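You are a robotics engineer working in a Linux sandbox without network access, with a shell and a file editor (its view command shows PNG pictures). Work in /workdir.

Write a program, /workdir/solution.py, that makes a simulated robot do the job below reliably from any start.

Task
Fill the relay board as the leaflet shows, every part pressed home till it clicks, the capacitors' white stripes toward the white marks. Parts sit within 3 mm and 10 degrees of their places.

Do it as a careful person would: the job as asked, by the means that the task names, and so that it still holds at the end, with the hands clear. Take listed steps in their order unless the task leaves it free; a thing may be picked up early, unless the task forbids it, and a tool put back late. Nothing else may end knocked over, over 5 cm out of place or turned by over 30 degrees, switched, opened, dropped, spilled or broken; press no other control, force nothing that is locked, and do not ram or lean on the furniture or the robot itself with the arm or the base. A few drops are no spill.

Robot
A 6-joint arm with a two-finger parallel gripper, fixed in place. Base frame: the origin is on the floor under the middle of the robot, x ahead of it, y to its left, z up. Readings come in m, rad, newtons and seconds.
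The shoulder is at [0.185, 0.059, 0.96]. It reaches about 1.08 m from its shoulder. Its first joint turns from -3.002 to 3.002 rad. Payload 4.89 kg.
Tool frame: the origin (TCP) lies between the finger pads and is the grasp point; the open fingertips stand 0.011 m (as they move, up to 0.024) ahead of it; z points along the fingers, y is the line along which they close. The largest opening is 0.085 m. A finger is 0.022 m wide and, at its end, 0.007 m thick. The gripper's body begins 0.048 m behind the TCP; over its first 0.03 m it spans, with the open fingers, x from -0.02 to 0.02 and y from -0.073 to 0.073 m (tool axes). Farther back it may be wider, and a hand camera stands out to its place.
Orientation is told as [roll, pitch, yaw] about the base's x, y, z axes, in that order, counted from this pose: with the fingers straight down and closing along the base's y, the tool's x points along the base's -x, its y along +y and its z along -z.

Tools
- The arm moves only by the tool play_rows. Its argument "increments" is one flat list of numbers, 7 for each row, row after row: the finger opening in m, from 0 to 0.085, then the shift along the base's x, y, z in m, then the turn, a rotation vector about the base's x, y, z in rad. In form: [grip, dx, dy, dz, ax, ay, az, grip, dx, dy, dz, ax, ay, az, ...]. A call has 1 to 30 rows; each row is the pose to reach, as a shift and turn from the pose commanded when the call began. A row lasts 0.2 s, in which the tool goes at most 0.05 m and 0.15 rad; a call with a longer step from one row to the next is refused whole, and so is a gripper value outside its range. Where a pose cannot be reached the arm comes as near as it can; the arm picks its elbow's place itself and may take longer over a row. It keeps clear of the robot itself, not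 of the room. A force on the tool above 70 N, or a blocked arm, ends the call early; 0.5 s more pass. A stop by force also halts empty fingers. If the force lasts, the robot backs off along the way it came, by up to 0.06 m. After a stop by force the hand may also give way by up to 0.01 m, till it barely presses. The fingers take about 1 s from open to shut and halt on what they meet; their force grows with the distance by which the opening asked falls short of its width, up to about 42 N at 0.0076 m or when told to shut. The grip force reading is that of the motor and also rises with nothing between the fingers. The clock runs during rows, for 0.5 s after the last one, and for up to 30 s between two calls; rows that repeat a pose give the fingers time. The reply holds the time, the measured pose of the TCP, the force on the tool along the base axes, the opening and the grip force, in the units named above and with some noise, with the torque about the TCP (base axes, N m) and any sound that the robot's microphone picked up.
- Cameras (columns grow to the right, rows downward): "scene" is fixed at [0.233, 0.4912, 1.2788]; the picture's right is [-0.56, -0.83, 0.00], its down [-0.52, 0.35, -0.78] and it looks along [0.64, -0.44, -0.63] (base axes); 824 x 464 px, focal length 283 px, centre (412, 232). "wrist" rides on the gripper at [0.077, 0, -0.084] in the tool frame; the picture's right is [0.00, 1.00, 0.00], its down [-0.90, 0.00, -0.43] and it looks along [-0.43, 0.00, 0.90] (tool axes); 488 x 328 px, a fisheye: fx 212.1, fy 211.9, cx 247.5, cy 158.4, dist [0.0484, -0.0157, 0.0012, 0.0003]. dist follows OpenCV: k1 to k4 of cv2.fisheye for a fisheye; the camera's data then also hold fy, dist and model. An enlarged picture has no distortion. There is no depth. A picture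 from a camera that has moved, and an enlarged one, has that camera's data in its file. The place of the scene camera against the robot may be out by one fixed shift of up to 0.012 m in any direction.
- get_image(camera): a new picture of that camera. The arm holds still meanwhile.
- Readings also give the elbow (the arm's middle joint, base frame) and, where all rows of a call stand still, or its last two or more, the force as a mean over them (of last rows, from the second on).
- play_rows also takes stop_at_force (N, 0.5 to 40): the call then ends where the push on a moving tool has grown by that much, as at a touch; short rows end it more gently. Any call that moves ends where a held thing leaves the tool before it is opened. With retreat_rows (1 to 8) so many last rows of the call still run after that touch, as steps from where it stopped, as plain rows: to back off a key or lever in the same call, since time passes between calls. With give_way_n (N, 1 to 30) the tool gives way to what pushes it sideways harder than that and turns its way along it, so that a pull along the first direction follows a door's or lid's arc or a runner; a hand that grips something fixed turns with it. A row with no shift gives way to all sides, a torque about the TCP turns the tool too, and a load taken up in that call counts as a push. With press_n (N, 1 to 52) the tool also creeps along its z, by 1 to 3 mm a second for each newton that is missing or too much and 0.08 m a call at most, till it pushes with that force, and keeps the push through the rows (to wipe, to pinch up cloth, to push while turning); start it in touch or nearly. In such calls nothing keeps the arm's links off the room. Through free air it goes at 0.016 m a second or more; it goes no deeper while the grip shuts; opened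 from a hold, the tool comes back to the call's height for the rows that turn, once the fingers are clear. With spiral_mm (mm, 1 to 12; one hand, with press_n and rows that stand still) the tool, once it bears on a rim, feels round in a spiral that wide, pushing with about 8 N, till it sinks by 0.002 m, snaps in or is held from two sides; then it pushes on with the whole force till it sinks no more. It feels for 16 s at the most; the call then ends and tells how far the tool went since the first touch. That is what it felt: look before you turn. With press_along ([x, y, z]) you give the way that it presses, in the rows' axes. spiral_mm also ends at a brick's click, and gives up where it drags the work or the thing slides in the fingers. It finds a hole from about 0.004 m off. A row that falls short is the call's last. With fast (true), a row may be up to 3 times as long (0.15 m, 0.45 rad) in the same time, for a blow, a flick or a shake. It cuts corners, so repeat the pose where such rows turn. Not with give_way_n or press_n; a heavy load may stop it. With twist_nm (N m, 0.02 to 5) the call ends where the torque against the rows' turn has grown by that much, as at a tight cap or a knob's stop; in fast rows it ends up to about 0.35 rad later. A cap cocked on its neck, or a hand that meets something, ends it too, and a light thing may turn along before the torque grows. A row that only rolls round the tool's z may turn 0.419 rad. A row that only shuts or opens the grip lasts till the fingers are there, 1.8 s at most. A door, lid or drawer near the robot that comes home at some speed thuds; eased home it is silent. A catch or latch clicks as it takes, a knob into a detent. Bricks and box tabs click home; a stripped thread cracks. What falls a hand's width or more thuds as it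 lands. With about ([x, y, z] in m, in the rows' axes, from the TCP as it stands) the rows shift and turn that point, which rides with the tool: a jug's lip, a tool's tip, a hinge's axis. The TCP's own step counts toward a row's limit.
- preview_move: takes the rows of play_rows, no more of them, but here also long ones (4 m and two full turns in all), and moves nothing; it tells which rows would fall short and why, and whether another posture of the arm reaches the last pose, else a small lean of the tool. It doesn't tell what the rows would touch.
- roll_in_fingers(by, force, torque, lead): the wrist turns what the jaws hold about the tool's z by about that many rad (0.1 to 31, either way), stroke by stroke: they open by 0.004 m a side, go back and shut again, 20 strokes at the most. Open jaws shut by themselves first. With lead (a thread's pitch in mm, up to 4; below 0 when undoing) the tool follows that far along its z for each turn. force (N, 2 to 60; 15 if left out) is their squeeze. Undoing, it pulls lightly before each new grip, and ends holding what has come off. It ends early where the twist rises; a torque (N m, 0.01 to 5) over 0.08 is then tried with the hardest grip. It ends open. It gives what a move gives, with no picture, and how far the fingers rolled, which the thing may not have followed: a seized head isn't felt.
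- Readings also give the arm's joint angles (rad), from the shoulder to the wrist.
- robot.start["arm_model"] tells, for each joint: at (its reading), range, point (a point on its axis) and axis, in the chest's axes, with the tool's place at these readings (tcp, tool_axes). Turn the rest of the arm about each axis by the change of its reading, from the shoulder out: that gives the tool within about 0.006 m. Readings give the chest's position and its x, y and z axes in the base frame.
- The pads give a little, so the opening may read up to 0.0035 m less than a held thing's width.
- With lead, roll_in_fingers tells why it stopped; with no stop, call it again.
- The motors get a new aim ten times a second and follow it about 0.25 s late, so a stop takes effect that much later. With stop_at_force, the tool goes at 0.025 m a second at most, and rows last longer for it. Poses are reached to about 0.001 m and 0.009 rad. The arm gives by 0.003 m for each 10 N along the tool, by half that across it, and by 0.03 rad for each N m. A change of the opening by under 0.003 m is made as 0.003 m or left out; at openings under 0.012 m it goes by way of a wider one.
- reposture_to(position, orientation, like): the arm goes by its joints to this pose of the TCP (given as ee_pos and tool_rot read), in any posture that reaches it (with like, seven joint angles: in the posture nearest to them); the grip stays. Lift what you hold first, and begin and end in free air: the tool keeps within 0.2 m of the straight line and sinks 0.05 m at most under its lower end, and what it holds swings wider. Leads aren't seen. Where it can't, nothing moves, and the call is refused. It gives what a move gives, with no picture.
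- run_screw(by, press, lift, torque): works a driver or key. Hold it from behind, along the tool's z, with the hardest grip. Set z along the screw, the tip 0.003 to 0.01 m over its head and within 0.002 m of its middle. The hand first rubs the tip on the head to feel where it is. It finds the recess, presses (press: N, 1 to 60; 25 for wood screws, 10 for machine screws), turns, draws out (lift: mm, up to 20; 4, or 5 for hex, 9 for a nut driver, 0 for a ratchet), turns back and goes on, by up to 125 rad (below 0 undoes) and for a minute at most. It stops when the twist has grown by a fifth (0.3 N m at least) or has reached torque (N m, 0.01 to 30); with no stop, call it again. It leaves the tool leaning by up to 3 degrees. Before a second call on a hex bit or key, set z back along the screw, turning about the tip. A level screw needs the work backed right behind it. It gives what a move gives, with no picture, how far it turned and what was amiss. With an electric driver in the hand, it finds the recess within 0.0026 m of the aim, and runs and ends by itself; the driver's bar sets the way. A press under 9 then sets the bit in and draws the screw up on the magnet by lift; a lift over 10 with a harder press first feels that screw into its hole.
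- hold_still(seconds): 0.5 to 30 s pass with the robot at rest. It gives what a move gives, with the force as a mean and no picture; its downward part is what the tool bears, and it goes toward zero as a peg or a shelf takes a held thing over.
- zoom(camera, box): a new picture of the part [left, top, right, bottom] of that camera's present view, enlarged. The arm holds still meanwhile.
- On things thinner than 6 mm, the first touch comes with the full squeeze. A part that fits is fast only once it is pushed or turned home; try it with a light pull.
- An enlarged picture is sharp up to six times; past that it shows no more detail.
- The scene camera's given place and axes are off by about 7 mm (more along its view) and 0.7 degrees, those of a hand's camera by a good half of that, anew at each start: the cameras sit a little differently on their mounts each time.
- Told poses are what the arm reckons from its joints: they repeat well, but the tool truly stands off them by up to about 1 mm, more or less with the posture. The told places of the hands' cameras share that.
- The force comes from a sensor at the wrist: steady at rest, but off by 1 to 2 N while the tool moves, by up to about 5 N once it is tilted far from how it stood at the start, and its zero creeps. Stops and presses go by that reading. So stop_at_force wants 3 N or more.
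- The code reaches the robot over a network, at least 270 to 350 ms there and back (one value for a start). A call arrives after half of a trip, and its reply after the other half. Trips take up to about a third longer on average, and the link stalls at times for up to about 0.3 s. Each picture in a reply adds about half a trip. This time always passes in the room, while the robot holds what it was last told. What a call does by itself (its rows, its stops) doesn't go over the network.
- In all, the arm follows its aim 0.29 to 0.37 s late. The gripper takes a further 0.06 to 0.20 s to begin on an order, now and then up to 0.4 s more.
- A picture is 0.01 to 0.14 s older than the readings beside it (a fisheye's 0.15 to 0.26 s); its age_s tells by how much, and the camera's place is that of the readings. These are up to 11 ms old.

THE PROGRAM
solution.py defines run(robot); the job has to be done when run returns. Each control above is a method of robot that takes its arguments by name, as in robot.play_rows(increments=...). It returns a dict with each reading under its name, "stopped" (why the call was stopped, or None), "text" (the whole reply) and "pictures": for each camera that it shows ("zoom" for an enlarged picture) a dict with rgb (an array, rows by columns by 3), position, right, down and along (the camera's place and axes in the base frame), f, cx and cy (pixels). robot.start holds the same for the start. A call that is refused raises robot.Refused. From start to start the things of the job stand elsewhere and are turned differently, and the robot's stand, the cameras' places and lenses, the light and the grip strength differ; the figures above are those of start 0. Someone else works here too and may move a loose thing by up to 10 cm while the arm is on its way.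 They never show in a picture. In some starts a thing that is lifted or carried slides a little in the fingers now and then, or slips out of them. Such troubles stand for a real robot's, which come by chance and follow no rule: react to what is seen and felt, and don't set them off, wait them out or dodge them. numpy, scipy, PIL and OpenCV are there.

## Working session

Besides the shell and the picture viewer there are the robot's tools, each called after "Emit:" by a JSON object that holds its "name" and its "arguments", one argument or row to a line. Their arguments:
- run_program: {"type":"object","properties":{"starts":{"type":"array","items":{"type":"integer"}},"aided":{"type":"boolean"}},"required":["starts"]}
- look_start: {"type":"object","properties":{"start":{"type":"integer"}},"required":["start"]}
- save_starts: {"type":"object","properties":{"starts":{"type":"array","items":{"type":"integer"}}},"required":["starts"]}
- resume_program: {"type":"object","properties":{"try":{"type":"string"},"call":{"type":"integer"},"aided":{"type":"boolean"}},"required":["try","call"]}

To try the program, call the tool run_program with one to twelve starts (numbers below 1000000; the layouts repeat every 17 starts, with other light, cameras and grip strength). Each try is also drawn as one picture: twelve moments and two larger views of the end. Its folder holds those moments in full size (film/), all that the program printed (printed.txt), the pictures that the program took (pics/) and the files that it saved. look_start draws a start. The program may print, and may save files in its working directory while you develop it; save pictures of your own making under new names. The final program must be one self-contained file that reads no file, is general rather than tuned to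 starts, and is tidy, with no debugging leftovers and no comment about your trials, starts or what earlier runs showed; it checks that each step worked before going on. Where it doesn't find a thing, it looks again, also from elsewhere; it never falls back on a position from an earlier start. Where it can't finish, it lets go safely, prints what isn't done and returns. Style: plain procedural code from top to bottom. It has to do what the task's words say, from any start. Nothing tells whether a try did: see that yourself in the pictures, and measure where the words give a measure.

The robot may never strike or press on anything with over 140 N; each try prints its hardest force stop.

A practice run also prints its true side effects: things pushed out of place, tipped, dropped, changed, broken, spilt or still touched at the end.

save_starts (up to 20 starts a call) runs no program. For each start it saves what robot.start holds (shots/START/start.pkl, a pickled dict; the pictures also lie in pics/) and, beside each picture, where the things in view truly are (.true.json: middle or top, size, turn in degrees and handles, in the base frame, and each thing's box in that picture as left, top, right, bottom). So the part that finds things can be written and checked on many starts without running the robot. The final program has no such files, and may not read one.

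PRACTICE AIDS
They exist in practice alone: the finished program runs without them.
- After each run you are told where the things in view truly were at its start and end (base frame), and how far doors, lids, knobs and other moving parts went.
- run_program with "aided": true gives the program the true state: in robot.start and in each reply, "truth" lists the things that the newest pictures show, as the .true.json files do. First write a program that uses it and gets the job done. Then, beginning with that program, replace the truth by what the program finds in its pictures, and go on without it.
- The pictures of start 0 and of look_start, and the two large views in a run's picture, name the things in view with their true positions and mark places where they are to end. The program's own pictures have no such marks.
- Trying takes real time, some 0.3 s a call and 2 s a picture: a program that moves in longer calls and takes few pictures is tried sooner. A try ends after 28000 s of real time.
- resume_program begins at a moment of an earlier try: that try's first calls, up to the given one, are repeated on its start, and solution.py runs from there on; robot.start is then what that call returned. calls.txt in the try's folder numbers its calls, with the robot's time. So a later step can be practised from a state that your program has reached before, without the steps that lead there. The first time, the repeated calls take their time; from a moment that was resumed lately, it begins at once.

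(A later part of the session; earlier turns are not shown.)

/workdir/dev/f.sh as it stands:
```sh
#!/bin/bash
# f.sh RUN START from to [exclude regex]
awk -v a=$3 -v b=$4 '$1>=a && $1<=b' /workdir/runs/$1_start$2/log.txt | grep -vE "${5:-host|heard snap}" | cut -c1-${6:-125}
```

```bash
cd /workdir; cat src/i_look.py src/c_model.py src/c_rig.py
```

```text
# ---------------------------------------------------------------- looking

def camera_pose(picture):
    axes = np.array([picture["right"], picture["down"], picture["along"]]).T
    return pose(1000 * np.array(picture["position"]), Rotation.from_matrix(axes).as_matrix())


def new_view(picture, source, point=None):
    rgb = np.asarray(picture["rgb"])[..., :3]
    view = Record(rgb=rgb, smooth=cv2.GaussianBlur(rgb.astype(np.float32), (0, 0), 0.8), camera=camera_pose(picture),
                  f=picture["f"], centre=np.array([picture["cx"], picture["cy"]]) - 0.5, source=source, point=point,
                  maps={}, hand=[])
    if source == "wrist":
        view.camera, view.tool = arm.tool @ cameras.mount, arm.tool
        view.hand = [(FINGER, at) for at in finger_poses(arm.tool, arm.width)]
    return view


def picture(point, radius):
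    """An enlarged picture from the wrist camera of the space round a point."""
    lens = arm.robot.start["pictures"]["wrist"]
    local = apply(inverse(arm.tool @ cameras.mount), point)
    off = np.arctan2(np.hypot(*local[:2]), local[2])
    bent = off * (1 + sum(k * off ** (2 * i + 2) for i, k in enumerate(lens["dist"])))
    half = int(np.clip(lens["f"] * np.arctan(radius / np.linalg.norm(local)), 40, 112))
    middle = unit(local[:2]) * bent * lens["f"] + [lens["cx"], lens["cy"]]
    column, row = np.clip(middle, half, np.array(lens["rgb"].shape[1::-1]) - half).astype(int).tolist()
    reply = arm.robot.zoom(camera="wrist", box=[column - half, row - half, column + half, row + half])
    return new_view(reply["pictures"]["zoom"], "wrist", point)


def slanted(heading, slant):
    """Direction that leans from the vertical toward a heading."""
    return np.array([np.cos(heading) * np.sin(slant), np.sin(heading) * np.sin(slant), np.cos(slant)])


def viewpoints(point, toward, far, inward=10 * DEG):
    """Tool poses, at all spins, whose camera sees a point from this direction and distance."""
    sight = turn(-inward * Y) @ Z
    level = unit(np.cross(toward, X))
    frame = np.array([level, np.cross(-toward, level), -toward]).T
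    axes = frame @ turn(span(0, 2 * np.pi, 20 * DEG)[:, None] * Z) @ np.array([np.cross(Y, sight), Y, sight])
    return np.array([pose(point + far * toward - a @ cameras.mount[:3, 3], a) for a in axes])


def effort(tools):
    """A measure of the time that the arm needs to get to these poses."""
    turning = np.linalg.norm(posture(tools)[0] - posture(arm.aim)[0], axis=-1)
    return np.maximum(turning / 0.6, np.linalg.norm(tools[..., :3, 3] - arm.aim[:3, 3], axis=-1) / 220)


def look(point, radius, choices, heights, spin=None):
    """Take a picture from the first of the choices (direction, distance) that the hand can get to."""
    tries = 0
    for toward, far in choices:
        tools = viewpoints(point, toward, far)
        cost = effort(tools) if spin is None else abs(posture(tools)[0][:, 3] - spin)
        cost[~has_room(tools, arm.opening, heights, 12)] = np.inf
        if np.isfinite(cost.min()):
            path, tries = find_way(tools[cost.argmin()], heights), tries + 1
            if path:
                follow(path, rest=3)
                return picture(point, radius)
            if tries == 4:
                break
    return None


def around(heading, slant, far):
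    """Directions and distances for a look, starting with the wanted one."""
    changes = [(turned, lower, back) for turned in (0, 25, -25, 50, -50, 80, -80) for lower in (0, 12, 25, 40)
               for back in (0, 50, 120)]
    changes.sort(key=lambda c: abs(c[0]) + 2.2 * c[1] + 0.7 * c[2])
    return [(slanted(heading + turned * DEG, slant - lower * DEG), far + back) for turned, lower, back in changes]


def scan(heights, turned=0.0):
    """Overlapping pictures of the whole table, taken at a slant so that the lamps don't glare."""
    views, stops = [], [(x, -50) for x in (400, 200, 0, -200, -400)] + [(x, 210) for x in (-400, -220, 0, 220, 400)]
    for number, (x, y) in enumerate(stops):
        heading = np.pi + turned + (35 * DEG if number % 2 else -35 * DEG)
        choices = [(slanted(heading + change * DEG, slant * DEG), far) for far in (430, 500)
                   for slant in (24, 34, 12) for change in (0, 40, -40)]
        views.append(look(apply(world.table, [x, y, 0]), 250, choices, heights))
    return [view for view in views if view]


def scan_again(heights):
    """The pictures of the first scan once more, each marked where something unknown has come to lie."""
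    views, known = [], world.first_places + [(p.coarse, p.at) for p in world.parts if p.at is not None]
    for before in world.scan:
        travel(before.tool, heights, rest=3)
        views.append(picture(before.point, 250))
        mark_changes(views[-1], before, known)
    return views


def calibrate(views):
    """Fit the level board's pose and the wrist camera's true place on its mount to views of the board."""
    give, prior = np.diag([0.03] * 3 + [1e8, 1e8, 30] + [0.3] * 3 + [3e4] * 3), cameras.mount
    for reach in (7, 5, 3, 2, 1.4, 1, 0.7):
        rows, errors, weights = [], [], []
        for view in views:
            view.camera = view.tool @ cameras.mount
            match = match_edges(BOARD, world.board, view, reach)
            if match:
                on_board, in_camera = match.normal @ world.board[:3, :3], match.normal @ view.camera[:3, :3]
                seen = apply(inverse(view.camera), match.world)
                rows.append(np.c_[on_board, np.cross(match.local, on_board), -in_camera, -np.cross(seen, in_camera)])
                errors.append(match.error)
                weights.append(match.weight)
        pull = np.r_[0, 0, 0, np.cross(Z, world.board[2, :3]), twist_between(cameras.mount, prior)]
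        step = solve(np.vstack(rows), np.concatenate(errors), np.concatenate(weights), 0.5 * reach, give, pull)
        world.board, cameras.mount = nudged(world.board, step[:6]), nudged(cameras.mount, step[6:])
    for view in views + world.scan:
        view.camera = view.tool @ cameras.mount


def balance(views):
    """Take the wrist camera's colour cast from the bare table round the board."""
    ring = grid(world.board, np.arange(-400, 400, 8), np.array([-170, -150, -130, 130, 150]), 0)
    colours = np.vstack([sample(v.smooth, pixels)[inside(v, pixels)] for v in views for pixels in project(v, ring)[:1]])
    cameras.white["wrist"] = np.median(colours / (colours[:, 1:2] + 1), 0) / TABLE_TINT
    for view in views:
        view.maps = {}


def find_board():
    """Find the board in the scene camera, scan the table, and calibrate the wrist camera on the board."""
    start, size = arm.robot.start, BOARD.highs[0] * [2, 2, 1]
    cameras.mount = inverse(arm.tool) @ camera_pose(start["pictures"]["wrist"])
    scene, ahead = new_view(start["pictures"]["scene"], "scene"), pose([700, 0, 740], turn(-90 * DEG * Z))
    world.table = find_rectangles([scene], "board", ahead, (350, 250), size, np.arange(-90, 90, 6) * DEG, step=6)[0][0]
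    world.scan = scan(height_map([air(270)]))
    world.board = find_rectangles(world.scan, "board", world.table, (120, 120), size, np.arange(-9, 10, 1.5) * DEG)[0][0]
    calibrate(world.scan)
    balance(world.scan)
    world.table = world.board
    find_leaflet(world.scan)
    heights = height_map([*fixtures(), air(60)])
    stops = ((60, 0, 270, 32, 1.9), (-50, 20, 90, 32, 0.8), (0, 0, 0, 18, 0), (-70, 0, 270, 30, -0.3),
             (50, 0, 210, 32, -1.0), (-60, 0, 150, 32, -1.9))
    close = [look(apply(world.board, [x, y, 25]), 110, around(heading * DEG, slant * DEG, 230), heights, spin)
             for x, y, heading, slant, spin in stops]
    close = [view for view in close if view]
    calibrate(close)
    world.table = world.board
    note("board", edge_support(BOARD, world.board, close)[0], world.board[:3, 3], len(world.scan), len(close))  #DBG
    if edge_support(BOARD, world.board, close)[0] < 0.25:
        raise Trouble("the board wasn't found")


def find_loose_things(views):
    """Find the foam blocks, and the parts whose places aren't known."""
    for side in (0, 1):
        find_foam(side, views)
    for _ in range(2):
        find_parts([part for part in world.parts if part.at is None], views)


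def look_again():
    """Scan the table anew, since any loose thing on it may have been moved."""
    views = scan(height_map([*things(), air(60)]))
    spot = find_rectangles(views, "board", world.board, (120, 120), BOARD.highs[0] * [2, 2, 1], span(-0.6, 0.6, 0.03))[0][0]
    moved = refine(BOARD, spot, views, (7, 5, 3, 2, 1.4), level_give(spot, tilt=1e6))
    if edge_support(BOARD, moved, views, reach=2)[0] > edge_support(BOARD, world.board, views, reach=2)[0] + 0.1:
        shift_board(moved)
    known = [(part, part.at) for part in loose_parts()]
    for part, _ in known:
        lose(part, middle_of(part))
    find_loose_things(views)
    for part, at in known:
        if part.at is None or np.linalg.norm(middle_of(part) - part.last_seen) < 15:
            part.at = at
        else:  #DBG
            note("has moved", part.name, middle_of(part) - part.last_seen)  #DBG


def fresh_sights(part, choices, views):
    """Those of the choices (direction, distance) that show most of a part, and from a new side."""
    middle, points, others = middle_of(part), apply(part.at, part.skin[::7]), things(but=part)
    points[:, 2] = np.maximum(points[:, 2], ground_under(middle)[2]) + 3
    for toward, far in choices:
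        if all(toward @ unit(view.camera[:3, 3] - middle) < np.cos(32 * DEG) for view in views):
            if hidden(points, middle + far * toward, others).mean() < 0.5:
                yield toward, far


def examine(part):
    """Look closely at a part from its ends and sides, and settle how it lies.

    Gives whether it is clearly there. If not, the fit is kept as a guess.
    """
    heights, views, match, place = height_map([*things(), air(45)]), [], 0, middle_of(part)
    for turned in (20, 200, 320, 140):
        axis = part.at[:3, 2 if abs(part.at[2, 2]) < 0.7 else 0]
        choices = around(np.arctan2(axis[1], axis[0]) + turned * DEG, 40 * DEG, 200)
        view = look(middle_of(part), 62, fresh_sights(part, choices, views), heights)
        views += [view] if view else []
        if view and len(views) > 1:
            score, lead, share = fit_closely(part, views)
            note("examine", part.name, len(views), score, lead, share, at=part.at)  #DBG
            match = min(score / 0.62, share / 0.46)
            if share > 0.5 and score > 0.9 and (lead > 0.08 or not part.pockets) or share < 0.25 and score < 0.25:
                break
    if match < 1:
        part.guesses.append((match, part.at))
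        lose(part, place)
    return part.at is not None


def suspects(part):
    """Merits and poses at which a lost part may lie: round where it was last seen, then all over the table."""
    heights = height_map([*things(), air(60)])
    if part.last_seen is not None:
        place = np.r_[part.last_seen[:2], world.table[2, 3]]
        views = [look(place, 190, around(heading * DEG, 25 * DEG, 330), heights) for heading in (100, 180, 260)]
        yield from likely_poses(part, part.colour, [view for view in views if view], place)[:2]
    views = scan_again(heights)
    yield from likely_poses(part, "changed", views)[:3]
    yield from likely_poses(part, part.colour, views)[:2]
    yield from likely_poses(part, part.colour, scan(heights, 25 * DEG))[:3]


def search(part):
    """Examine one likely place after another till the part is found. It may have fallen on any side."""
    part.rests += [up for up in (Z, X, Y, -Z) if np.max(np.array(part.rests) @ up) < 0.4]
    tried = []
    for merit, at in suspects(part):
        note("suspect", part.name, merit, apply(inverse(world.table) @ at, part.middle))  #DBG
        if all(distance(at @ pose(part.middle), known) > 15 for known in tried):
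            tried.append(at @ pose(part.middle))
            part.at = at
            if examine(part):
                return
    match, part.at = max(part.guesses, key=lambda guess: guess[0], default=(0, None))
    if match < 0.8:
        lose(part, None)
        raise Trouble("it is nowhere to be seen")


# ---------------------------------------------------------------- the things of the job
# A part's frame lies in the middle of its body's underside, with the axes that it has when seated.
# The board's frame lies on the table under its middle: x to the right, y to the back.

def relay(colour):
    pins = [block("metal", side * x, y, -8, 4.9, 1.6, 8) for side in (-1, 1) for x, y in ((6.8, 8), (4.25, -8))]
    return [block(colour, 0, 0, 4, 21.3, 27.7, 30.8, 1), block("black", 0, 0, 0, 22, 27.9, 5.1, 0.5), *pins,
            block("white", 0, -9.2, 34.8, 10, 3.6, 0)]


def fuse(colour):
    return [block(colour, 0, 0, 0, 9, 29, 20.9, 0.9), *(block("metal", 0, y, -12, 1.4, 8.2, 12) for y in (-8, 8))]


def timer(colour):
    return [block(colour, 0, 0, 0, 50, 15.9, 37.9, 1.2), block("metal", -8.7, 0, -8, 23.3, 1.6, 8),
            block("metal", 14.4, 0, -8, 11.3, 1.6, 8), block("red", 18.4, 0, 37.9, 8.3, 11.2, 0)]


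def capacitor(colour):
    return [barrel(colour, 0, 0, 0, 25.1, 40.1, 1.9), barrel("metal", 0, 0, 40.1, 19.1, 0),
            block("white", 0, -11.1, 1.3, 10.1, 1, 36.8), block("white", 0, -10.5, 40.2, 9.4, 3.1, 0),
            *(block("metal", x, 0, -6, 2.1, 2.1, 6) for x in (-5, 5))]


def plug(colour, ways):
    width = 7.62 * ways + 1.8
    holes = [block("black", 7.62 * (i - ways / 2 + 0.5), y, 4.9, 4.4, 0, 6) for i in range(ways) for y in (-7.6, 7.6)]
    return [block(colour, 0, 0, 0, width, 15.2, 18.9, 0.9), block("metal", 0, 0, -7.5, width - 3.7, 7, 7.5), *holes]


def heat_sink(colour):
    fins = [block(colour, x, 0, 0, 2, 25, 30) for x in (-9.9, -3.3, 3.3, 9.9)]
    return [*fins, block(colour, 0, 0, 0, 19.8, 10.6, 30), *(block("black", 0, 0, z, 15.7, 5.7, 0) for z in (0, 30))]


def knob(colour):
    return [barrel(colour, 0, 0, 0, 20.5, 17.5, 0.4)]


def cover(colour):
    return [block(colour, 0, 0, 0, 95.1, 40.9, 37.3, 1.5)]


def board():
    top = 16.6
    solids = [block("board", 0, 0, top - 1.6, 289.1, 199.2, 1.6), block("metal", 0, 0, 0, 308.9, 219, 4.9),
              block("black", -78, 0, top, 96, 42.1, 2.2), block("grey", -78, 0, top + 2.2, 88.3, 34.4, 10.5),
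              block("grey", 98, 68, top, 54.4, 14.5, 8.8), block("black", 89.3, 68, top + 8.8, 24.6, 2.3, 0),
              block("black", 112.4, 68, top + 8.8, 12.8, 2.3, 0),
              block("black", 117, 0, top, 23.7, 13.6, 3.5), block("black", 117, 0, top + 3.5, 14.85, 4.85, 18.6)]
    for x in (-117, -71, -25, 21):
        solids.append(block("grey", x, 68, top, 27.5, 32.35, 8.8))
        solids += [block("black", x + side * dx, 68 + dy, top + 8.8, 6.5, 2.2, 0)
                   for side in (-1, 1) for dx, dy in ((6.8, 8), (4.25, -8))]
    solids += [block("black", x, y, top + 12.7, 2.2, 9.7, 0) for x in FUSE_PLACES for y in (-8, 8)]
    for x in (12, 62):
        solids.append(block("grey", x, 0, top, 27.4, 27.4, 7.3))
        solids += [block("black", x + dx, 0, top + 7.3, 3.7, 3.7, 0) for dx in (-5, 5)]
    for x, width in ((-118, 20.35), (-68, 28), (-8, 35.65)):
        solids += [block("green", x, -66, top, width, 14.2, 8.8), block("black", x, -66, top + 8.8, width - 5, 9.3, 0)]
    for x in (58, 113):
        solids += [barrel("metal", x, -66, top, 21.6, 8.6), barrel("metal", x, -66, top + 8.6, 5.8, 15)]
    return solids


def foam(pockets):
    return [block("pink", 0, 0, 0, 196.3, 124.3, 18), *(block("black", x, y, 18, w, d, 0) for x, y, w, d in pockets)]


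def new_part(name, step, solids, socket, pockets=(), rests=(X,), turns=1, depth=None, paint=()):
    """A part with its step in the leaflet, its socket (x, y, seat height) and its pockets (foam, x, y).

    rests are axes of the part that may point up where it lies, turns tells how many ways round it fits,
    and depth how far it goes in. Without pins, its two ends look alike.
    """
    form, body = shape(solids, 1.2, paint), shape([s for s in solids if s.colour != "metal"], 99)
    ways = np.array([pose(body.middle, turn(Z * 2 * np.pi * i / turns) @ turn(X * np.pi * end)) @ pose(-body.middle)
                     for i in range(turns) for end in range(1 if pockets else 2)])
    return Record(name=name, step=step, colour=solids[0].colour, form=form, coarse=shape(solids, 3, paint),
                  low=body.low, high=body.high, middle=body.middle, barrel=solids[0].barrel, skin=surface(solids, 4),
                  socket=pose(socket), pockets=pockets, rests=list(rests), ways=ways, depth=depth or -form.low[2],
                  at=None, last_seen=None, home=False, guesses=[], bad_grips=[], trouble="it wasn't tried")


def leaflet_parts():
    """The parts in the order of the leaflet's steps."""
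    across = (-72.9, -24.3, 24.3, 72.9)
    rolls = [turn(Z * a * DEG) @ -Y for a in (0, 120, 240)]
    stripe = [block("white", 0, -12.4, 1.3, 10.1, 2, 36.8)]
    parts = [new_part(f"{colour} relay", 2, relay(colour), (x, 68, 25.4), [(0, p, 36) for p in across])
             for colour, x in zip(("orange", "blue", "blue", "orange"), (-117, -71, -25, 21))]
    parts += [new_part(f"{colour} fuse", 3, fuse(colour), (x, 0, 29.3), [(0, p, -36) for p in across], turns=2)
              for colour, x in zip(("yellow", "green", "red", "blue"), FUSE_PLACES)]
    parts.append(new_part("fuse cover", 4, cover("clear"), (-78, 0, 18.8), (), (Z,), 2, 31.4))
    parts.append(new_part("heat sink", 5, heat_sink("gold"), (117, 0, 20.1), (), (X, Y), 2, 18.6))
    parts += [new_part("capacitor", 5, capacitor("purple"), (x, 0, 23.9), [(1, -72.9, 36), (1, 72.9, 36)], rolls,
                       paint=stripe) for x in (12, 62)]
    parts.append(new_part("timer", 5, timer("cream"), (98, 68, 25.4), [(1, 0, 36)], (Y,)))
    parts += [new_part(f"{colour} knob", 6, knob(colour), (x, -66, 26), (), (Z,), 18, 14)
              for colour, x in (("red", 58), ("white", 113))]
    parts += [new_part(f"{ways}-way plug", 6, plug("green", ways), (x, -66, 25.4), [(1, p, -36)], (Y,), 2)
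              for ways, x, p in ((2, -118, 72.9), (3, -68, -72.9), (4, -8, 0))]
    return parts


FUSE_PLACES = (-110.7, -88.9, -67.1, -45.3)
BOARD = shape(board(), 3)
LEAFLET = shape([block("paper", 0, 0, 0, 421, 1, 302)], 6)
FOAMS = (shape(foam([(x, *rest) for x in (-72.9, -24.3, 24.3, 72.9) for rest in ((36, 19.3, 18.55), (-36, 2.4, 25))]), 2),
         shape(foam([(-72.9, 36, 12.9, 2.9), (0, 36, 40.9, 2.55), (72.9, 36, 12.9, 2.9),
                     (-72.9, -36, 21.6, 7.75), (0, -36, 29.3, 7.75), (72.9, -36, 14.1, 7.75)]), 2))


# ---------------------------------------------------------------- the hand, in the tool's frame

FINGER = shape([block("black", 0, thickness / 2, -start, width, thickness, start - end)
                for width, thickness, start, end in ((22, 7.5, 38, 0), (22, 13, 38, 13), (28, 33, 60, 33))], 99)
HAND = [block("black", 0, 0, -100, 40, 142, 52), barrel("black", 0, 0, -160, 78, 72),
        block("black", -40, 0, -115, 28, 34, 38), block("black", 83, 0, -113, 37, 30, 36),
        block("black", 55, 0, -135, 50, 20, 35), barrel("black", 0, 0, -295, 84, 135)]
FINGER_POINTS = corners(FINGER.lows[0], FINGER.highs[0]), surface(FINGER.solids, 4)
HAND_POINTS = np.vstack([corners(s.low, s.high) for s in HAND if not s.barrel]), surface(HAND, 12)


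def fingertip(opening):
    """How far the fingertips stand ahead of the TCP."""
    return np.sqrt(57.5 ** 2 - (opening / 2 - 5.7) ** 2) - 33


def finger_poses(tools, opening):
    """Poses of the two fingers, each with its origin at the inner edge of its tip."""
    offset = np.stack(np.broadcast_arrays(0, opening / 2, fingertip(opening), 1), -1)[..., None]
    fingers = [tools * [1, 1, 1, 1], tools * [-1, -1, 1, 1]]
    for finger in fingers:
        finger[..., 3:] = finger @ offset
    return fingers
```

```bash
cd /workdir; dev/f.sh 019 5 538 705 | cut -c1-200; cat src/f_find.py
```

```text
543 examine heat sink 2 1.06 0.91 0.76
543 LEG heat sink table 90.00 False 37.00
546 before grip 0.70 [0.28 -0.13 -0.04 -0.01 0.16 -0.03]
548 gripped 25.00 24.80 [-0.60 0.70 0.60] [0.25 -0.19 -0.24 0.03 -0.16 0.07]
551 laid 0.01 [-0.10 0.50 1.00]
557 examine heat sink 2 1.18 0.95 0.72
557 LEG heat sink socket 50.00 False 37.00
559 before grip 0.73 [0.48 -0.13 -0.29 0.08 0.13 0.09]
561 gripped 25.00 24.80 [-0.10 0.70 -0.70] [-0.32 -0.26 -0.27 -0.16 0.10 -0.33]
564 hold [0.61 0.61] [-0.00 0.01 -0.02 -0.02 -0.12 -0.03]
566 tried [0.23 0.36 11.53] [-3.20 -0.30 0.30] False 0
567 pushed [-0.03 0.55 0.59] [-8.10 3.20 23.00] False 0
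568 pushed [0.36 0.26 -2.86] [-9.00 2.50 32.90] False 0
569 TROUBLE heat sink a move was refused (60.23244460701471 is not a number from 0.5 to 40)
572 laid 1.30 [-0.40 0.50 0.40]
580 examine heat sink 2 1.11 0.88 0.71
580 LEG heat sink socket 50.00 True 37.00
584 before grip 0.93 [0.18 0.11 -0.11 -0.10 -0.11 0.08]
586 gripped 25.00 24.80 [0.10 0.10 -0.40] [-0.08 -0.00 -0.31 0.12 0.11 0.32]
590 hold [0.62] [0.04 0.04 0.02 -0.01 0.16 0.00]
592 tried [-0.11 0.17 11.66] [-3.20 -1.40 -0.40] False 0
593 pushed [-0.09 0.09 0.49] [-8.10 2.50 21.70] False 0
594 pushed [1.00 0.18 -7.70] [-6.40 -1.30 19.10] False 0
595 TROUBLE heat sink a move was refused (46.2283412804577 is not a number from 0.5 to 40)
599 laid 2.10 [0.40 0.50 0.30]
608 examine heat sink 2 1.14 0.88 0.71
608 LEG heat sink table 90.00 False 37.00
611 before grip 0.74 [0.24 0.12 -0.17 -0.11 0.08 0.03]
613 gripped 25.00 24.80 [-0.40 0.30 0.60] [0.03 0.11 0.30 -0.15 -0.19 0.01]
615 laid 0.46 [-0.40 0.10 0.60]
622 examine heat sink 2 1.15 0.91 0.71
622 LEG heat sink table 90.00 False 37.00
625 before grip 0.73 [0.06 0.05 0.27 -0.05 -0.03 0.03]
627 gripped 25.00 24.80 [-0.20 0.50 0.60] [0.02 0.04 0.20 -0.03 -0.09 0.23]
629 laid 0.35 [0.00 -0.30 1.40]
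636 examine heat sink 2 1.08 0.83 0.70
636 LEG heat sink table 90.00 False 37.00
639 before grip 0.73 [0.21 0.01 0.06 -0.28 0.06 -0.06]
641 gripped 25.00 24.80 [0.00 0.10 1.00] [-0.06 -0.00 -0.63 -0.11 -0.06 -0.13]
643 laid 0.12 [-0.10 0.20 0.80]
649 examine heat sink 2 1.18 0.94 0.72
649 LEG heat sink table 90.00 False 37.00
651 before grip 0.74 [0.19 0.04 0.00 0.01 0.10 0.03]
653 gripped 25.00 24.80 [0.10 -0.10 1.60] [0.19 0.64 -0.14 -0.25 0.07 -0.25]
655 laid 0.32 [0.30 0.00 1.20]
662 examine heat sink 2 1.15 0.91 0.71
662 LEG heat sink table 90.00 False 37.00
665 before grip 0.74 [0.18 0.05 -0.07 -0.03 0.00 -0.00]
667 gripped 25.00 24.80 [-0.40 0.10 0.80] [0.43 -0.09 -0.07 0.00 -0.00 0.01]
669 laid 0.28 [0.00 -0.20 1.80]
676 examine heat sink 2 1.14 0.92 0.70
676 LEG heat sink table 90.00 False 37.00
679 before grip 0.74 [0.21 -0.01 -0.03 0.01 0.04 -0.01]
681 gripped 25.00 24.80 [0.20 -0.70 0.50] [0.08 0.13 -0.04 -0.16 -0.04 0.26]
683 laid 0.11 [0.50 -0.30 1.40]
690 examine heat sink 2 1.15 0.93 0.71
690 LEG heat sink table 90.00 False 37.00
693 before grip 0.75 [0.22 0.10 -0.03 0.02 0.02 0.02]
695 gripped 25.00 24.80 [0.00 -0.30 0.80] [-0.28 0.19 -0.33 -0.14 -0.24 0.09]
697 laid 0.12 [0.30 -0.30 1.50]
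699 TROUBLE heat sink no way to its socket was found
705 examine capacitor 2 1.42 0.34 0.81
705 LEG capacitor socket 55.00 False 37.10
# ---------------------------------------------------------------- finding how a part lies

LOOSE, FIRM = np.diag([0.02] * 3 + [20] * 3), np.diag([3.0] * 3 + [3000] * 3)
world = Record(table=None, board=None, foams=[None, None], leaflet=None, parts=[], scan=[], first_places=[])


def level_give(at, tilt=3000):
    """Stiffness that lets a thing slide and turn on the table, but hardly rise or tilt."""
    up = np.outer(at[2, :3], at[2, :3])
    return np.block([[0.02 * np.eye(3) + tilt / 1000 * up, 0 * up], [0 * up, 10 * up + tilt * (np.eye(3) - up)]])


def resting(part, up, heading, place):
    """Pose of a part that rests at this place with the given one of its axes up."""
    level = unit(np.cross(up, Z)) if abs(up[2]) < 0.9 else X
    axes = turn(Z * heading) @ np.array([level, np.cross(up, level), up])
    if part.barrel and abs(up[2]) < 0.9:
        below = part.high[0]
    else:
        below = -((corners(part.form.low, part.form.high) - part.middle) @ up).min()
    return pose(place + Z * below - axes @ part.middle, axes)


def colour_match(form, at, view, others):
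    """How well each pixel on a shape has its colour, and how much of the body's colour lies round it."""
    eye = view.camera[:3, 3]
    pixels, depth = project(view, apply(at, corners(form.low - 3, form.high + 3)))
    pixels = np.stack(np.meshgrid(*np.linspace(pixels.min(0), pixels.max(0), 48).T), -1)
    rays = np.c_[(pixels.reshape(-1, 2) - view.centre) / view.f, np.ones(48 * 48)] @ view.camera[:3, :3].T
    back = inverse(at)
    far = cast(form, apply(back, eye), rays @ back[:3, :3].T).min(0)
    hit = np.isfinite(far)
    points = eye + np.where(hit, far, depth.min())[:, None] * rays
    seen = inside(view, pixels).ravel() & ~hidden(points, eye, [*view.hand, *others])
    local, body = apply(back, points), sample(colour_map(view, form.solids[0].colour), pixels).ravel()
    agreement, other = body.copy(), (1 - body) * (1 - 0.6 * sample(colour_map(view, "table"), pixels).ravel())
    for solid in form.paint:
        if solid.colour != form.solids[0].colour:
            within = ((local > solid.low - 0.05) & (local < solid.high + 0.05)).all(1)
            mark = sample(colour_map(view, "red"), pixels).ravel() if solid.colour == "red" else other
            agreement[within] = mark[within]
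    rim = cv2.dilate(hit.reshape(48, 48).astype(np.uint8), np.ones((5, 5), np.uint8)).ravel() > hit
    return agreement[seen & hit], body[seen & rim]


def edge_support(form, at, views, others=(), reach=1.0):
    """The share of a shape's edges that the views bear out, and the same weighed by how many they show."""
    found = count = 0.0
    for view in views:
        match = match_edges(form, at, view, reach, others)
        if match:
            found += (match.weight * np.exp(-(match.error / np.maximum(0.4 * reach, 0.7 * match.scale)) ** 2)).sum()
            count += np.where(match.soft, 0.2, 1).sum()
    return found / (count + 5), (found - 0.4 * count) / (0.3 * len(form.edges) * len(views))


def judge(form, at, views, others=(), reach=1.0):
    """How well a shape at this pose explains the views, in edges and in colours."""
    on, around = (np.concatenate(m) for m in zip(*(colour_match(form, at, view, others) for view in views)))
    contrast = on.sum() / (len(on) + 5) - around.sum() / (len(around) + 5)
    return edge_support(form, at, views, others, reach)[1] + max(contrast, 0)


def alike(part, a, b, degrees=35):
    """Whether two poses of a part are turned about the same, where its symmetries are allowed for."""
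    return ((a @ part.ways) * b)[:, :3, :3].sum((1, 2)).max() > 1 + 2 * np.cos(degrees * DEG)


def other_ways(part, at):
    """The poses that fill about the same room, each once."""
    size = part.high - part.low
    rolls = turn(np.arange(0, 360, 20 if part.barrel else 360)[:, None] * DEG * Z)
    turns = [a for a in Rotation.create_group("O").as_matrix() if (abs(a) @ size < 1.45 * size).all()]
    ways = []
    for way in (at @ pose(part.middle, a @ roll) @ pose(-part.middle) for a in turns for roll in rolls):
        if not any(alike(part, way, known, 10) for known in ways):
            ways.append(way)
    return ways


def best_fit(part, starts, views, others, tilts=(3000, 10)):
    """Fit the part from each start, held level so stiffly at first and at last. Gives the best score and its pose."""
    rough = [refine(part.coarse, at, views[:2], (7, 4, 2.1), level_give(at, tilts[0]), others) for at in starts]
    rough.sort(key=lambda at: -judge(part.coarse, at, views[:2], others, 2.0))
    fits = [refine(part.coarse, at, views, (3, 2.1, 1.2, 0.8), level_give(at, tilts[1]), others)
            for at in rough[:3 + len(starts) // 20]]
    return max(((judge(part.coarse, at, views, others), at) for at in fits), key=lambda fit: fit[0])


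def best_way(part, at, views, others):
    """Settle which way round a part lies. Gives its pose, its score and its lead over the other ways."""
    ways = sorted(other_ways(part, at), key=lambda way: -judge(part.coarse, way, views, others, 2.5))
    fits = [refine(part.coarse, way, views, (2.1, 1.2, 0.8), LOOSE, others) for way in ways[:8]]
    scores = np.array([judge(part.form, at, views, others) for at in fits])
    best = refine(part.form, fits[scores.argmax()], views, (1.2, 0.8, 0.5), LOOSE, others)
    second = max((score for score, at in zip(scores, fits) if not alike(part, at, best)), default=0)
    return best, scores.max(), scores.max() - second


def striped(at, views, others):
    """Turn a capacitor till its stripe is where the views show a pale band. Gives its pose and how sure that is."""
    angles, sides = np.arange(360) * DEG, np.zeros((2, 360))
    out = np.c_[np.sin(angles), -np.cos(angles), 0 * angles]
    for view in views:
        eye = view.camera[:3, 3]
        for radius, z, half in ((10.4, 40.2, 26), (11.3, 40.2, 24), (12.5, 12, 24), (12.5, 28, 24)):
            points, normals = apply(at, radius * out + z * Z), (Z if z > 40 else out) @ at[:3, :3].T
            pixels = project(view, points)[0]
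            seen = (dot(normals, unit(eye - points)) > 0.2) & inside(view, pixels)
            seen &= ~hidden(points, eye, [*view.hand, *others])
            pale = np.where(seen, np.log(sample(view.smooth, pixels[None])[0, :, 1] + 8), np.nan)
            rise = np.nan_to_num([np.roll(pale, -k) - np.roll(pale, k) for k in (2, 3, 5, 8)]).clip(-1, 1).mean(0)
            sides += [np.roll(rise, half), -np.roll(rise, -half)]
    scores = sides.min(0) + sides.mean(0)
    best = angles[scores.argmax()]
    lead = (scores.max() - scores[np.cos(angles - best) < 0.5].max()) / 10
    return at @ pose(axes=turn(best * Z)) if lead > 0.07 else at, lead


def ground_under(point):
    """The point of the table, the board or a foam block that lies under a point."""
    height = 0
    for form, at in fixtures():
        if form is not LEAFLET and (abs(apply(inverse(at), point)) < form.highs[0])[:2].all():
            height = form.highs[0, 2]
    return np.r_[point[:2], world.table[2, 3] + height]


def nearest_side(part, direction):
    """The outward normal of that side of a part which faces most nearly this way, in the part's frame."""
    if part.barrel and abs(direction[2]) < 0.7:
        return unit(direction * (X + Y))
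    return np.sign(direction) * np.eye(3)[abs(direction).argmax()]


def levelled(part, at):
    """The nearest pose in which a part lies flat on the ground."""
    flat, middle = nearest_side(part, at[2, :3]), apply(at, part.middle)
    middle[2] = apply(resting(part, flat, 0, ground_under(middle)), part.middle)[2]
    return pose(middle, at[:3, :3] @ turn(np.cross(flat, at[2, :3]))) @ pose(-part.middle)


def rested(part, at):
    """The pose in which a part lies flat, if this one is hardly another."""
    level = levelled(part, at)
    return level if angle(at, level) < 4 * DEG and -2.5 < apply(at - level, part.middle)[2] < 1.2 else at


def propped(part, at):
    """Poses round this one in which the part leans on something."""
    middle = apply(at, part.middle)
    return [pose(middle + 0.15 * tilt * Z, turn(turn(Z * a * DEG) @ X * tilt * DEG)) @ pose(-middle) @ at
            for tilt in (14, 28) for a in range(0, 360, 45)]


def tumbled(part, place, views, others):
    """Poses above a place, turned every way, each moved to where the views show the part's colour and edges."""
    random, count = np.random.default_rng(int(abs(views[-1].camera).sum())), 150
    body = part.skin[part.skin[:, 2] >= 0] - part.middle
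    axes = Rotation.from_quat(random.normal(size=(count, 4))).as_matrix()
    points = 1.2 * body[random.permutation(len(body))[:100]] @ axes.transpose(0, 2, 1)
    middles = np.tile(place + 14 * Z, (count, 1))
    for spread in (12, 8, 5, 3, 2):
        tries = middles + random.normal(0, spread, (16, count, 3)) * (np.arange(16) > 0)[:, None, None]
        cover = sum(sample(colour_map(view, part.colour), project(view, tries[:, :, None] + points)[0]).mean(2)
                    for view in views)
        middles = tries[cover.argmax(0), np.arange(count)]
    poses = [pose(middle, a) @ pose(-part.middle) for middle, a in zip(middles, axes)]
    return [refine(part.coarse, at, views[:2], (7, 7), LOOSE, others) for at in poses]


def lying_near(part, place):
    """Poses in which a part may rest at a place."""
    starts = []
    for at in (resting(part, up, heading * DEG, place) for up in part.rests for heading in range(0, 360, 30)):
        if len(part.ways) == 1 or not any(alike(part, at, known, 10) for known in starts):
            starts.append(at)
    return starts


def views_of(point, views, others, most=3):
    """The sharpest of the views that show this point."""
    good = [v for v in views if inside(v, project(v, point)[0], 12) and not in_the_way(v.hand, point, 8, [v])
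            and not in_the_way(others, point + 8 * Z, 0, [v])]
    return sorted(good, key=lambda v: np.linalg.norm(v.camera[:3, 3] - point) / v.f)[:most]


def fixtures():
    found = [(BOARD, world.board), (LEAFLET, world.leaflet), *zip(FOAMS, world.foams)]
    return [(form, at) for form, at in found if at is not None]


def things(but=None):
    return fixtures() + [(p.coarse, p.at) for p in world.parts if p.at is not None and p is not but]


def loose_parts():
    return [part for part in world.parts if part.at is not None and not part.home]


def shift_board(at):
    """The board has come to another pose, with the parts that are on it."""
    for part in world.parts:
        if part.home:
            part.at = at @ inverse(world.board) @ part.at
    world.board = at


def find_leaflet(views):
    turns = np.arange(-30, 31, 3) * DEG
    spot, _ = find_rectangles(views, "paper", world.table @ pose([0, 240, 0]), (120, 100), (421, 70, 20), turns,
                              [(BOARD, world.board)], 5)[0]
    fits = [spot @ pose([x, -35, 0], turn(-29.7 * DEG * X)) for x in (-12, 0, 12)]
    fits = [refine(LEAFLET, at, views, (14, 9, 5, 3, 2), level_give(at)) for at in fits]
    world.leaflet = max(fits, key=lambda at: edge_support(LEAFLET, at, views, reach=3)[1])


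def find_foam(side, views):
    """Find the left (0) or the right (1) foam block."""
    near, form = world.table @ pose([560 * side - 280, 0, 0]), FOAMS[side]
    spot, _ = find_rectangles(views, "pink", near, (150, 150), (196, 124, 18), np.arange(-40, 41, 4) * DEG, step=4)[0]
    world.foams[side] = refine(form, spot, views, (7, 4, 2.5, 1.5, 1), level_give(spot))


def colour_spots(part, colour, views, frame, reach, known, most=1):
    """Places within reach of a frame's origin where a patch of the part's size stands out, and by how much."""
    size = np.sort(part.high - part.low)[::-1]
    turns = span(0, np.pi, 15 * DEG) if size[0] > 60 else [0]
    footprint = (*(size[:2] if size[0] > 60 else [np.sqrt(size[0] * size[1])] * 2), 0.7 * size[2])
    found = find_rectangles(views, colour, frame, reach, footprint, turns, known, most=most)
    return [(spot[:3, 3], contrast) for spot, contrast in found if contrast > 0.15]


def middle_of(part):
    return apply(part.at, part.middle)


def lose(part, near):
    """Forget how a part lies; it is to be looked for near this point."""
    part.at, part.last_seen = None, near


def likely_poses(part, colour, views, near=None):
    """Merits and poses, the best first, at which the views may show a part: near a point, or anywhere."""
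    area = (world.table @ pose([0, 125, 0]), (560, 325)) if near is None else (pose(near), (150, 150))
    known, fits = things(), []
    spots = colour_spots(part, colour, views, *area, known, 5)
    for place, contrast in spots:
        ground = ground_under(place)
        seen = views_of(ground + 12 * Z, views, known)
        if seen and contrast > 0.35 * spots[0][1]:
            starts = lying_near(part, place) + (lying_near(part, ground) if ground[2] > place[2] + 5 else [])
            others = in_the_way(known, ground + 12 * Z, part.form.radius + 5, seen)
            score, at = best_fit(part, starts, seen, others, tilts=(3000, 300))
            fits.append((score + contrast, at))
    return sorted(fits, key=lambda fit: -fit[0])


def find_parts(parts, views):
    """Give each of these parts the place in the views that suits it best, if there is one."""
    for group in ([p for p in parts if p.colour not in PALE], *([p for p in parts if p.colour == c] for c in PALE)):
        fits = [(merit, name, at) for name, part in {p.name: p for p in group}.items()
                for merit, at in likely_poses(part, part.colour, views)]
        for score, name, at in sorted(fits, key=lambda fit: -fit[0]):
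            part = next((p for p in group if p.name == name and p.at is None), None)
            if part and score > 0.6 and all(np.linalg.norm(apply(at, part.middle) - middle_of(p)) > 14
                                            for p in world.parts if p.at is not None):
                part.at = at
    for view in views:
        view.maps = {}


def fit_closely(part, views):
    """Fit a part to close views of the place where it is thought to be.

    Gives its score, its lead over the other ways round, and the share of its edges that each view bears out.
    """
    known, ground = things(but=part), ground_under(middle_of(part))
    spots = colour_spots(part, part.colour, views, pose(ground), (22, 22), known)
    place = ground_under(spots[0][0]) if spots else ground
    others = in_the_way(known, middle_of(part), part.form.radius + 10, views)

    def better(so_far, starts, tilt=3000):
        fit = best_way(part, best_fit(part, starts, views, others, (tilt, 10))[1], views, others)
        return so_far if so_far and so_far[1] > fit[1] else fit

    standing = [shifted(goal, 3 * Z) for goal in socket_goals(part)[:2] + pocket_goals(part)
                if np.linalg.norm(goal[:3, 3] - place) < 40]
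    at, score, lead = better(None, [part.at, *standing, *lying_near(part, place)])
    if score < 1.1 or rested(part, at) is at:
        at, score, lead = better((at, score, lead), propped(part, at) + propped(part, levelled(part, at)))
    if spots and score < (0.7 if len(views) < 3 else 0.9):
        at, score, lead = better((at, score, lead), tumbled(part, place, views, others), 10)
    if part.name == "capacitor":
        at, lead = striped(at, views, others)
    part.at = min((rested(part, at) @ way for way in part.ways), key=lambda way: angle(way, part.at))
    singly = [refine(part.form, at, [view], (1.4, 0.8), FIRM, others) for view in views]
    return score, lead, np.median([edge_support(part.form, a, [view], others)[0] for a, view in zip(singly, views)])
```

```bash
cd /workdir; grep -E "LEG|TROUBLE|LOOK|suspect|reposture|put back" runs/019_start16/log.txt | cut -c1-120 | awk '{$1=$1};1' | sed 's/False//; s/\.00//g' | tr '\n' ';' | cut -c1-7000; echo; cat dev/dbg.py
```

```text
36 LEG orange relay table 90 True 39.90;49 LEG orange relay socket 50  39.90;68 LEG blue relay table 90 True 39.90;70 TROUBLE blue relay it is no longer where it was;78 LEG blue relay table 90 True 39.90;92 LEG blue relay socket 50  39.90;112 LEG blue relay socket 50 True 39.90;131 LEG orange relay socket 55  39.90;149 LEG yellow fuse socket 50  41;166 LEG green fuse table 89.97 True 50.74;178 LEG green fuse socket 50  41;184 TROUBLE green fuse it slipped out of the fingers;191 suspect green fuse 2.42 [-239.30 122.16 4.90];195 LEG green fuse socket 50  41;214 LEG red fuse socket 50  41;232 LEG blue fuse table 90  41;246 LEG blue fuse socket 50  41;263 LEG fuse cover socket 0  52.90;280 LEG heat sink socket 50  37;291 TROUBLE heat sink a move was refused (56.2768342631756 is not a number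 from 0.5 to 40);302 LEG heat sink socket 30 True 37;314 TROUBLE heat sink a move was refused (69.15583438312524 is not a number from 0.5 to 40);324 LEG heat sink table 90  37;338 LEG heat sink socket 50  37;350 TROUBLE heat sink a move was refused (57.603526174782246 is not a number from 0.5 to 40);360 LEG capacitor socket 55  37.10;380 LEG capacitor table 90  52.20;396 LEG capacitor socket 55  37.10;414 LEG timer pocket 55  62;426 LEG timer socket 0  62;439 LOOK AGAIN;463 LEG heat sink table 90  37;477 LEG heat sink table 90  37;490 LEG heat sink table 90  37;503 LEG heat sink table 90  37;518 LEG heat sink table 90  37;531 LEG heat sink table 90  37;544 LEG heat sink table 90  37;552 TROUBLE heat sink no way to its socket was found;557 LEG heat sink table 90  37;575 LEG heat sink table 90  37;589 LEG heat sink table 90  37;602 LEG heat sink table 90  37;619 LEG heat sink table 90  37;633 LEG heat sink table 90  37;646 LEG heat sink table 90  37;654 TROUBLE heat sink no way to its socket was found;664 LEG heat sink table 90  37;677 LEG heat sink table 90  37;690 LEG heat sink table 90  37;703 LEG heat sink table 90  37;716 LEG heat sink table 90  37;729 LEG heat sink table 90  37;742 LEG heat sink table 90  37;750 TROUBLE heat sink no way to its socket was found;751 LOOK AGAIN;775 LEG heat sink table 90  37;789 LEG heat sink table 90  37;802 LEG heat sink table 90  37;815 LEG heat sink table 90  37;828 LEG heat sink table 90  37;845 LEG heat sink table 90  37;859 LEG heat sink table 90  37;867 TROUBLE heat sink no way to its socket was found;872 LEG heat sink table 90  37;886 LEG heat sink table 90  37;899 LEG heat sink table 90  37;912 LEG heat sink table 90  37;929 LEG heat sink table 90  37;945 LEG heat sink table 90  37;958 LEG heat sink table 90  37;966 TROUBLE heat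 sink no way to its socket was found;



# ---- development only
import pickle as _pk, time as _tm, traceback as _tb
np.set_printoptions(precision=2, suppress=True, linewidth=200, floatmode='fixed')
_D = Record(calls=0, t=0, log=[], views=[], file=None, t0=0)
def note(*a, **k):
    txt = ' '.join(f'{x:.2f}' if isinstance(x, (float, np.floating)) else str(x).replace('  ', ' ').replace('  ', ' ').replace('[ ', '[') for x in a)
    _D.file.write(f'{_D.calls} {txt}\n'); _D.file.flush()
    if k or a[0] == 'LEG':
        _D.log.append(dict(k, txt=txt, call=_D.calls, nviews=len(_D.views), hold=arm.hold, tool=arm.tool, state=_state()))
def _state():
    return dict(table=world.table, board=world.board, foams=list(world.foams), leaflet=world.leaflet, mount=cameras.mount, white=dict(cameras.white), aim=arm.aim, opening=arm.opening,
                held=next((i for i, p in enumerate(world.parts) if p is arm.held), None), parts=[(p.at, p.last_seen, p.home) for p in world.parts])
_KNOWN = {'stopped','text','t','ee_pos','tool_rot','wrist_force','wrist_torque','gripper_width','finger_force','joint angles','elbow','pictures','truth','chest position','chest axes','arm_model','mean force',"joints allow a turn about the tool's z of"}
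class _Robot:
    def __init__(s, r): s.r = r; s.start = r.start; s.Refused = r.Refused
    def __getattr__(s, name):
        def call(**k):
            _D.calls += 1; r = getattr(s.r, name)(**k); _D.last = f"{r.get('t', 0) - _D.t:.1f}s {r.get('stopped')} " + str({a: b for a, b in r.items() if a not in _KNOWN}); _D.t = r.get('t', _D.t); _D.joints = r.get('joint angles'); _D.truth = r.get('truth')
            if r.get('heard'): note('heard', r['heard'])
            if r.get('stopped') and 'as much as was asked' not in r['stopped']: note('stopped', r['stopped'][:150])
            return r
        return call
_D.cpu, _D.real, _has_room = 360, 3000, has_room
def has_room(*a, **k):
    if _tm.process_time() > _D.cpu or _tm.time() - _D.t0 > _D.real: raise RuntimeError('watchdog')
    return _has_room(*a, **k)
_picture, _run = picture, run
def picture(point, radius):
    v = _picture(point, radius); _D.views.append(dict(call=_D.calls, tool=v.tool, f=v.f, centre=v.centre, width=arm.width, truth=_D.truth)); return v
def run(robot):
    _D.file = open('log.txt', 'w'); _D.t0 = _tm.time(); c0 = _tm.process_time()
    try: _run(_Robot(robot))
    except Exception: print(_tb.format_exc()[-700:])
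    finally:
        _pk.dump(dict(log=_D.log, views=_D.views, state=_state()), open('log.pkl', 'wb'))
        import resource; print(f'sim {_D.t:.0f}s real {_tm.time()-_D.t0:.0f}s cpu {_tm.process_time()-c0:.0f}s calls {_D.calls} mem {resource.getrusage(0).ru_maxrss//1024}')
```

```bash
cd /workdir; dev/f.sh 019 16 280 360 | cut -c1-160; for s in 6 26 7 8 11 13; do echo "== $s"; grep -E "TROUBLE|LOOK|suspect|reposture|put back|stopped|lifted" runs/019_start$s/log.txt | cut -c1-140; done
```

```text
280 examine heat sink 2 1.09 0.90 0.74
280 LEG heat sink socket 50.00 False 37.00
282 before grip 0.72 [0.37 0.11 -0.02 -0.12 -0.05 -0.16]
284 gripped 25.00 25.40 [-2.10 -1.90 -1.00] [-0.38 -0.16 0.18 -0.12 0.05 0.29]
286 hold [0.62] [0.23 -0.39 -0.07 0.09 -0.06 0.06]
288 tried [0.11 0.25 11.56] [1.00 -0.10 0.40] False 0
289 pushed [-0.05 0.16 0.31] [-1.70 4.00 25.00] False 0
290 pushed [0.82 0.50 -4.35] [-3.00 2.60 33.00] False 0
291 TROUBLE heat sink a move was refused (56.2768342631756 is not a number from 0.5 to 40)
294 laid 0.70 [-1.20 -2.20 -0.90]
302 examine heat sink 2 0.96 0.74 0.70
302 LEG heat sink socket 30.00 True 37.00
304 before grip 0.63 [0.07 0.74 -0.26 -0.16 0.13 0.32]
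306 gripped 25.00 25.40 [-1.80 -2.90 -1.80] [0.12 0.13 -0.09 0.07 0.11 0.33]
309 hold [0.65] [-0.01 0.35 0.06 0.03 0.05 0.02]
311 tried [-0.41 0.18 11.95] [-0.50 -1.70 -1.00] False 0
312 pushed [-0.54 0.01 0.23] [-6.20 -1.40 17.70] False 0
313 pushed [-0.81 0.04 -0.04] [-9.10 -0.80 30.80] False 0
314 TROUBLE heat sink a move was refused (69.15583438312524 is not a number from 0.5 to 40)
317 laid 0.20 [-1.80 -3.00 -1.20]
324 examine heat sink 2 1.16 0.90 0.71
324 LEG heat sink table 90.00 False 37.00
327 before grip 0.69 [0.11 -0.32 0.12 0.16 0.05 -0.12]
329 gripped 25.00 25.00 [-0.20 -0.60 0.40] [-0.08 -0.20 0.28 0.12 0.12 0.25]
331 laid 0.22 [0.20 -0.70 0.70]
338 examine heat sink 2 1.00 0.84 0.70
338 LEG heat sink socket 50.00 False 37.00
341 before grip 0.76 [0.32 0.09 -0.23 -0.18 0.09 -0.18]
343 gripped 25.00 25.40 [0.20 -1.60 0.20] [-0.02 -0.02 -0.22 -0.07 -0.08 0.24]
345 hold [0.63] [-0.10 -0.37 -0.00 0.08 -0.17 0.06]
347 tried [0.44 -0.06 11.48] [0.80 -0.20 0.40] False 0
348 pushed [0.17 -0.08 0.55] [-2.30 4.60 27.90] False 0
349 pushed [0.98 0.32 -3.89] [-2.30 2.80 33.30] False 0
350 TROUBLE heat sink a move was refused (57.603526174782246 is not a number from 0.5 to 40)
353 laid 0.90 [0.20 -1.60 0.00]
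360 examine capacitor 2 1.43 0.33 0.82
360 LEG capacitor socket 55.00 False 37.10
== 6
191 stopped stopped in row 15: the held thing left the tool; the commanded pose is now the measured one
191 TROUBLE green fuse it slipped out of the fingers
198 suspect green fuse 2.01 [-68.83 -143.48 4.36]
242 stopped stopped in row 20: the held thing left the tool; the commanded pose is now the measured one
242 TROUBLE blue fuse it slipped out of the fingers
249 suspect blue fuse 2.33 [-184.68 -67.81 5.00]
275 stopped stopped in row 16: the held thing left the tool; the commanded pose is now the measured one
275 TROUBLE blue fuse it slipped out of the fingers
282 suspect blue fuse 1.54 [-155.04 -113.25 6.64]
325 TROUBLE fuse cover the fingers didn't close on it
401 stopped stopped in row 9: the held thing left the tool; the commanded pose is now the measured one
401 TROUBLE capacitor it slipped out of the fingers
408 suspect capacitor 1.63 [26.42 -152.21 12.50]
== 26
390 suspect red knob 2.48 [263.39 198.12 8.37]
== 7
== 8
== 11
== 13
178 TROUBLE yellow fuse a move was refused (66.37893307021807 is not a number from 0.5 to 40)
261 stopped stopped in row 30: the held thing left the tool; the commanded pose is now the measured one
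261 TROUBLE red fuse it slipped out of the fingers
268 suspect red fuse 0.84 [-53.56 5.53 21.98]
294 lifted False [0.20 -0.90 -0.70]
398 stopped stopped in row 6: the held thing left the tool; the commanded pose is now the measured one
398 TROUBLE capacitor it slipped out of the fingers
405 suspect capacitor 1.68 [34.71 131.66 12.60]
```

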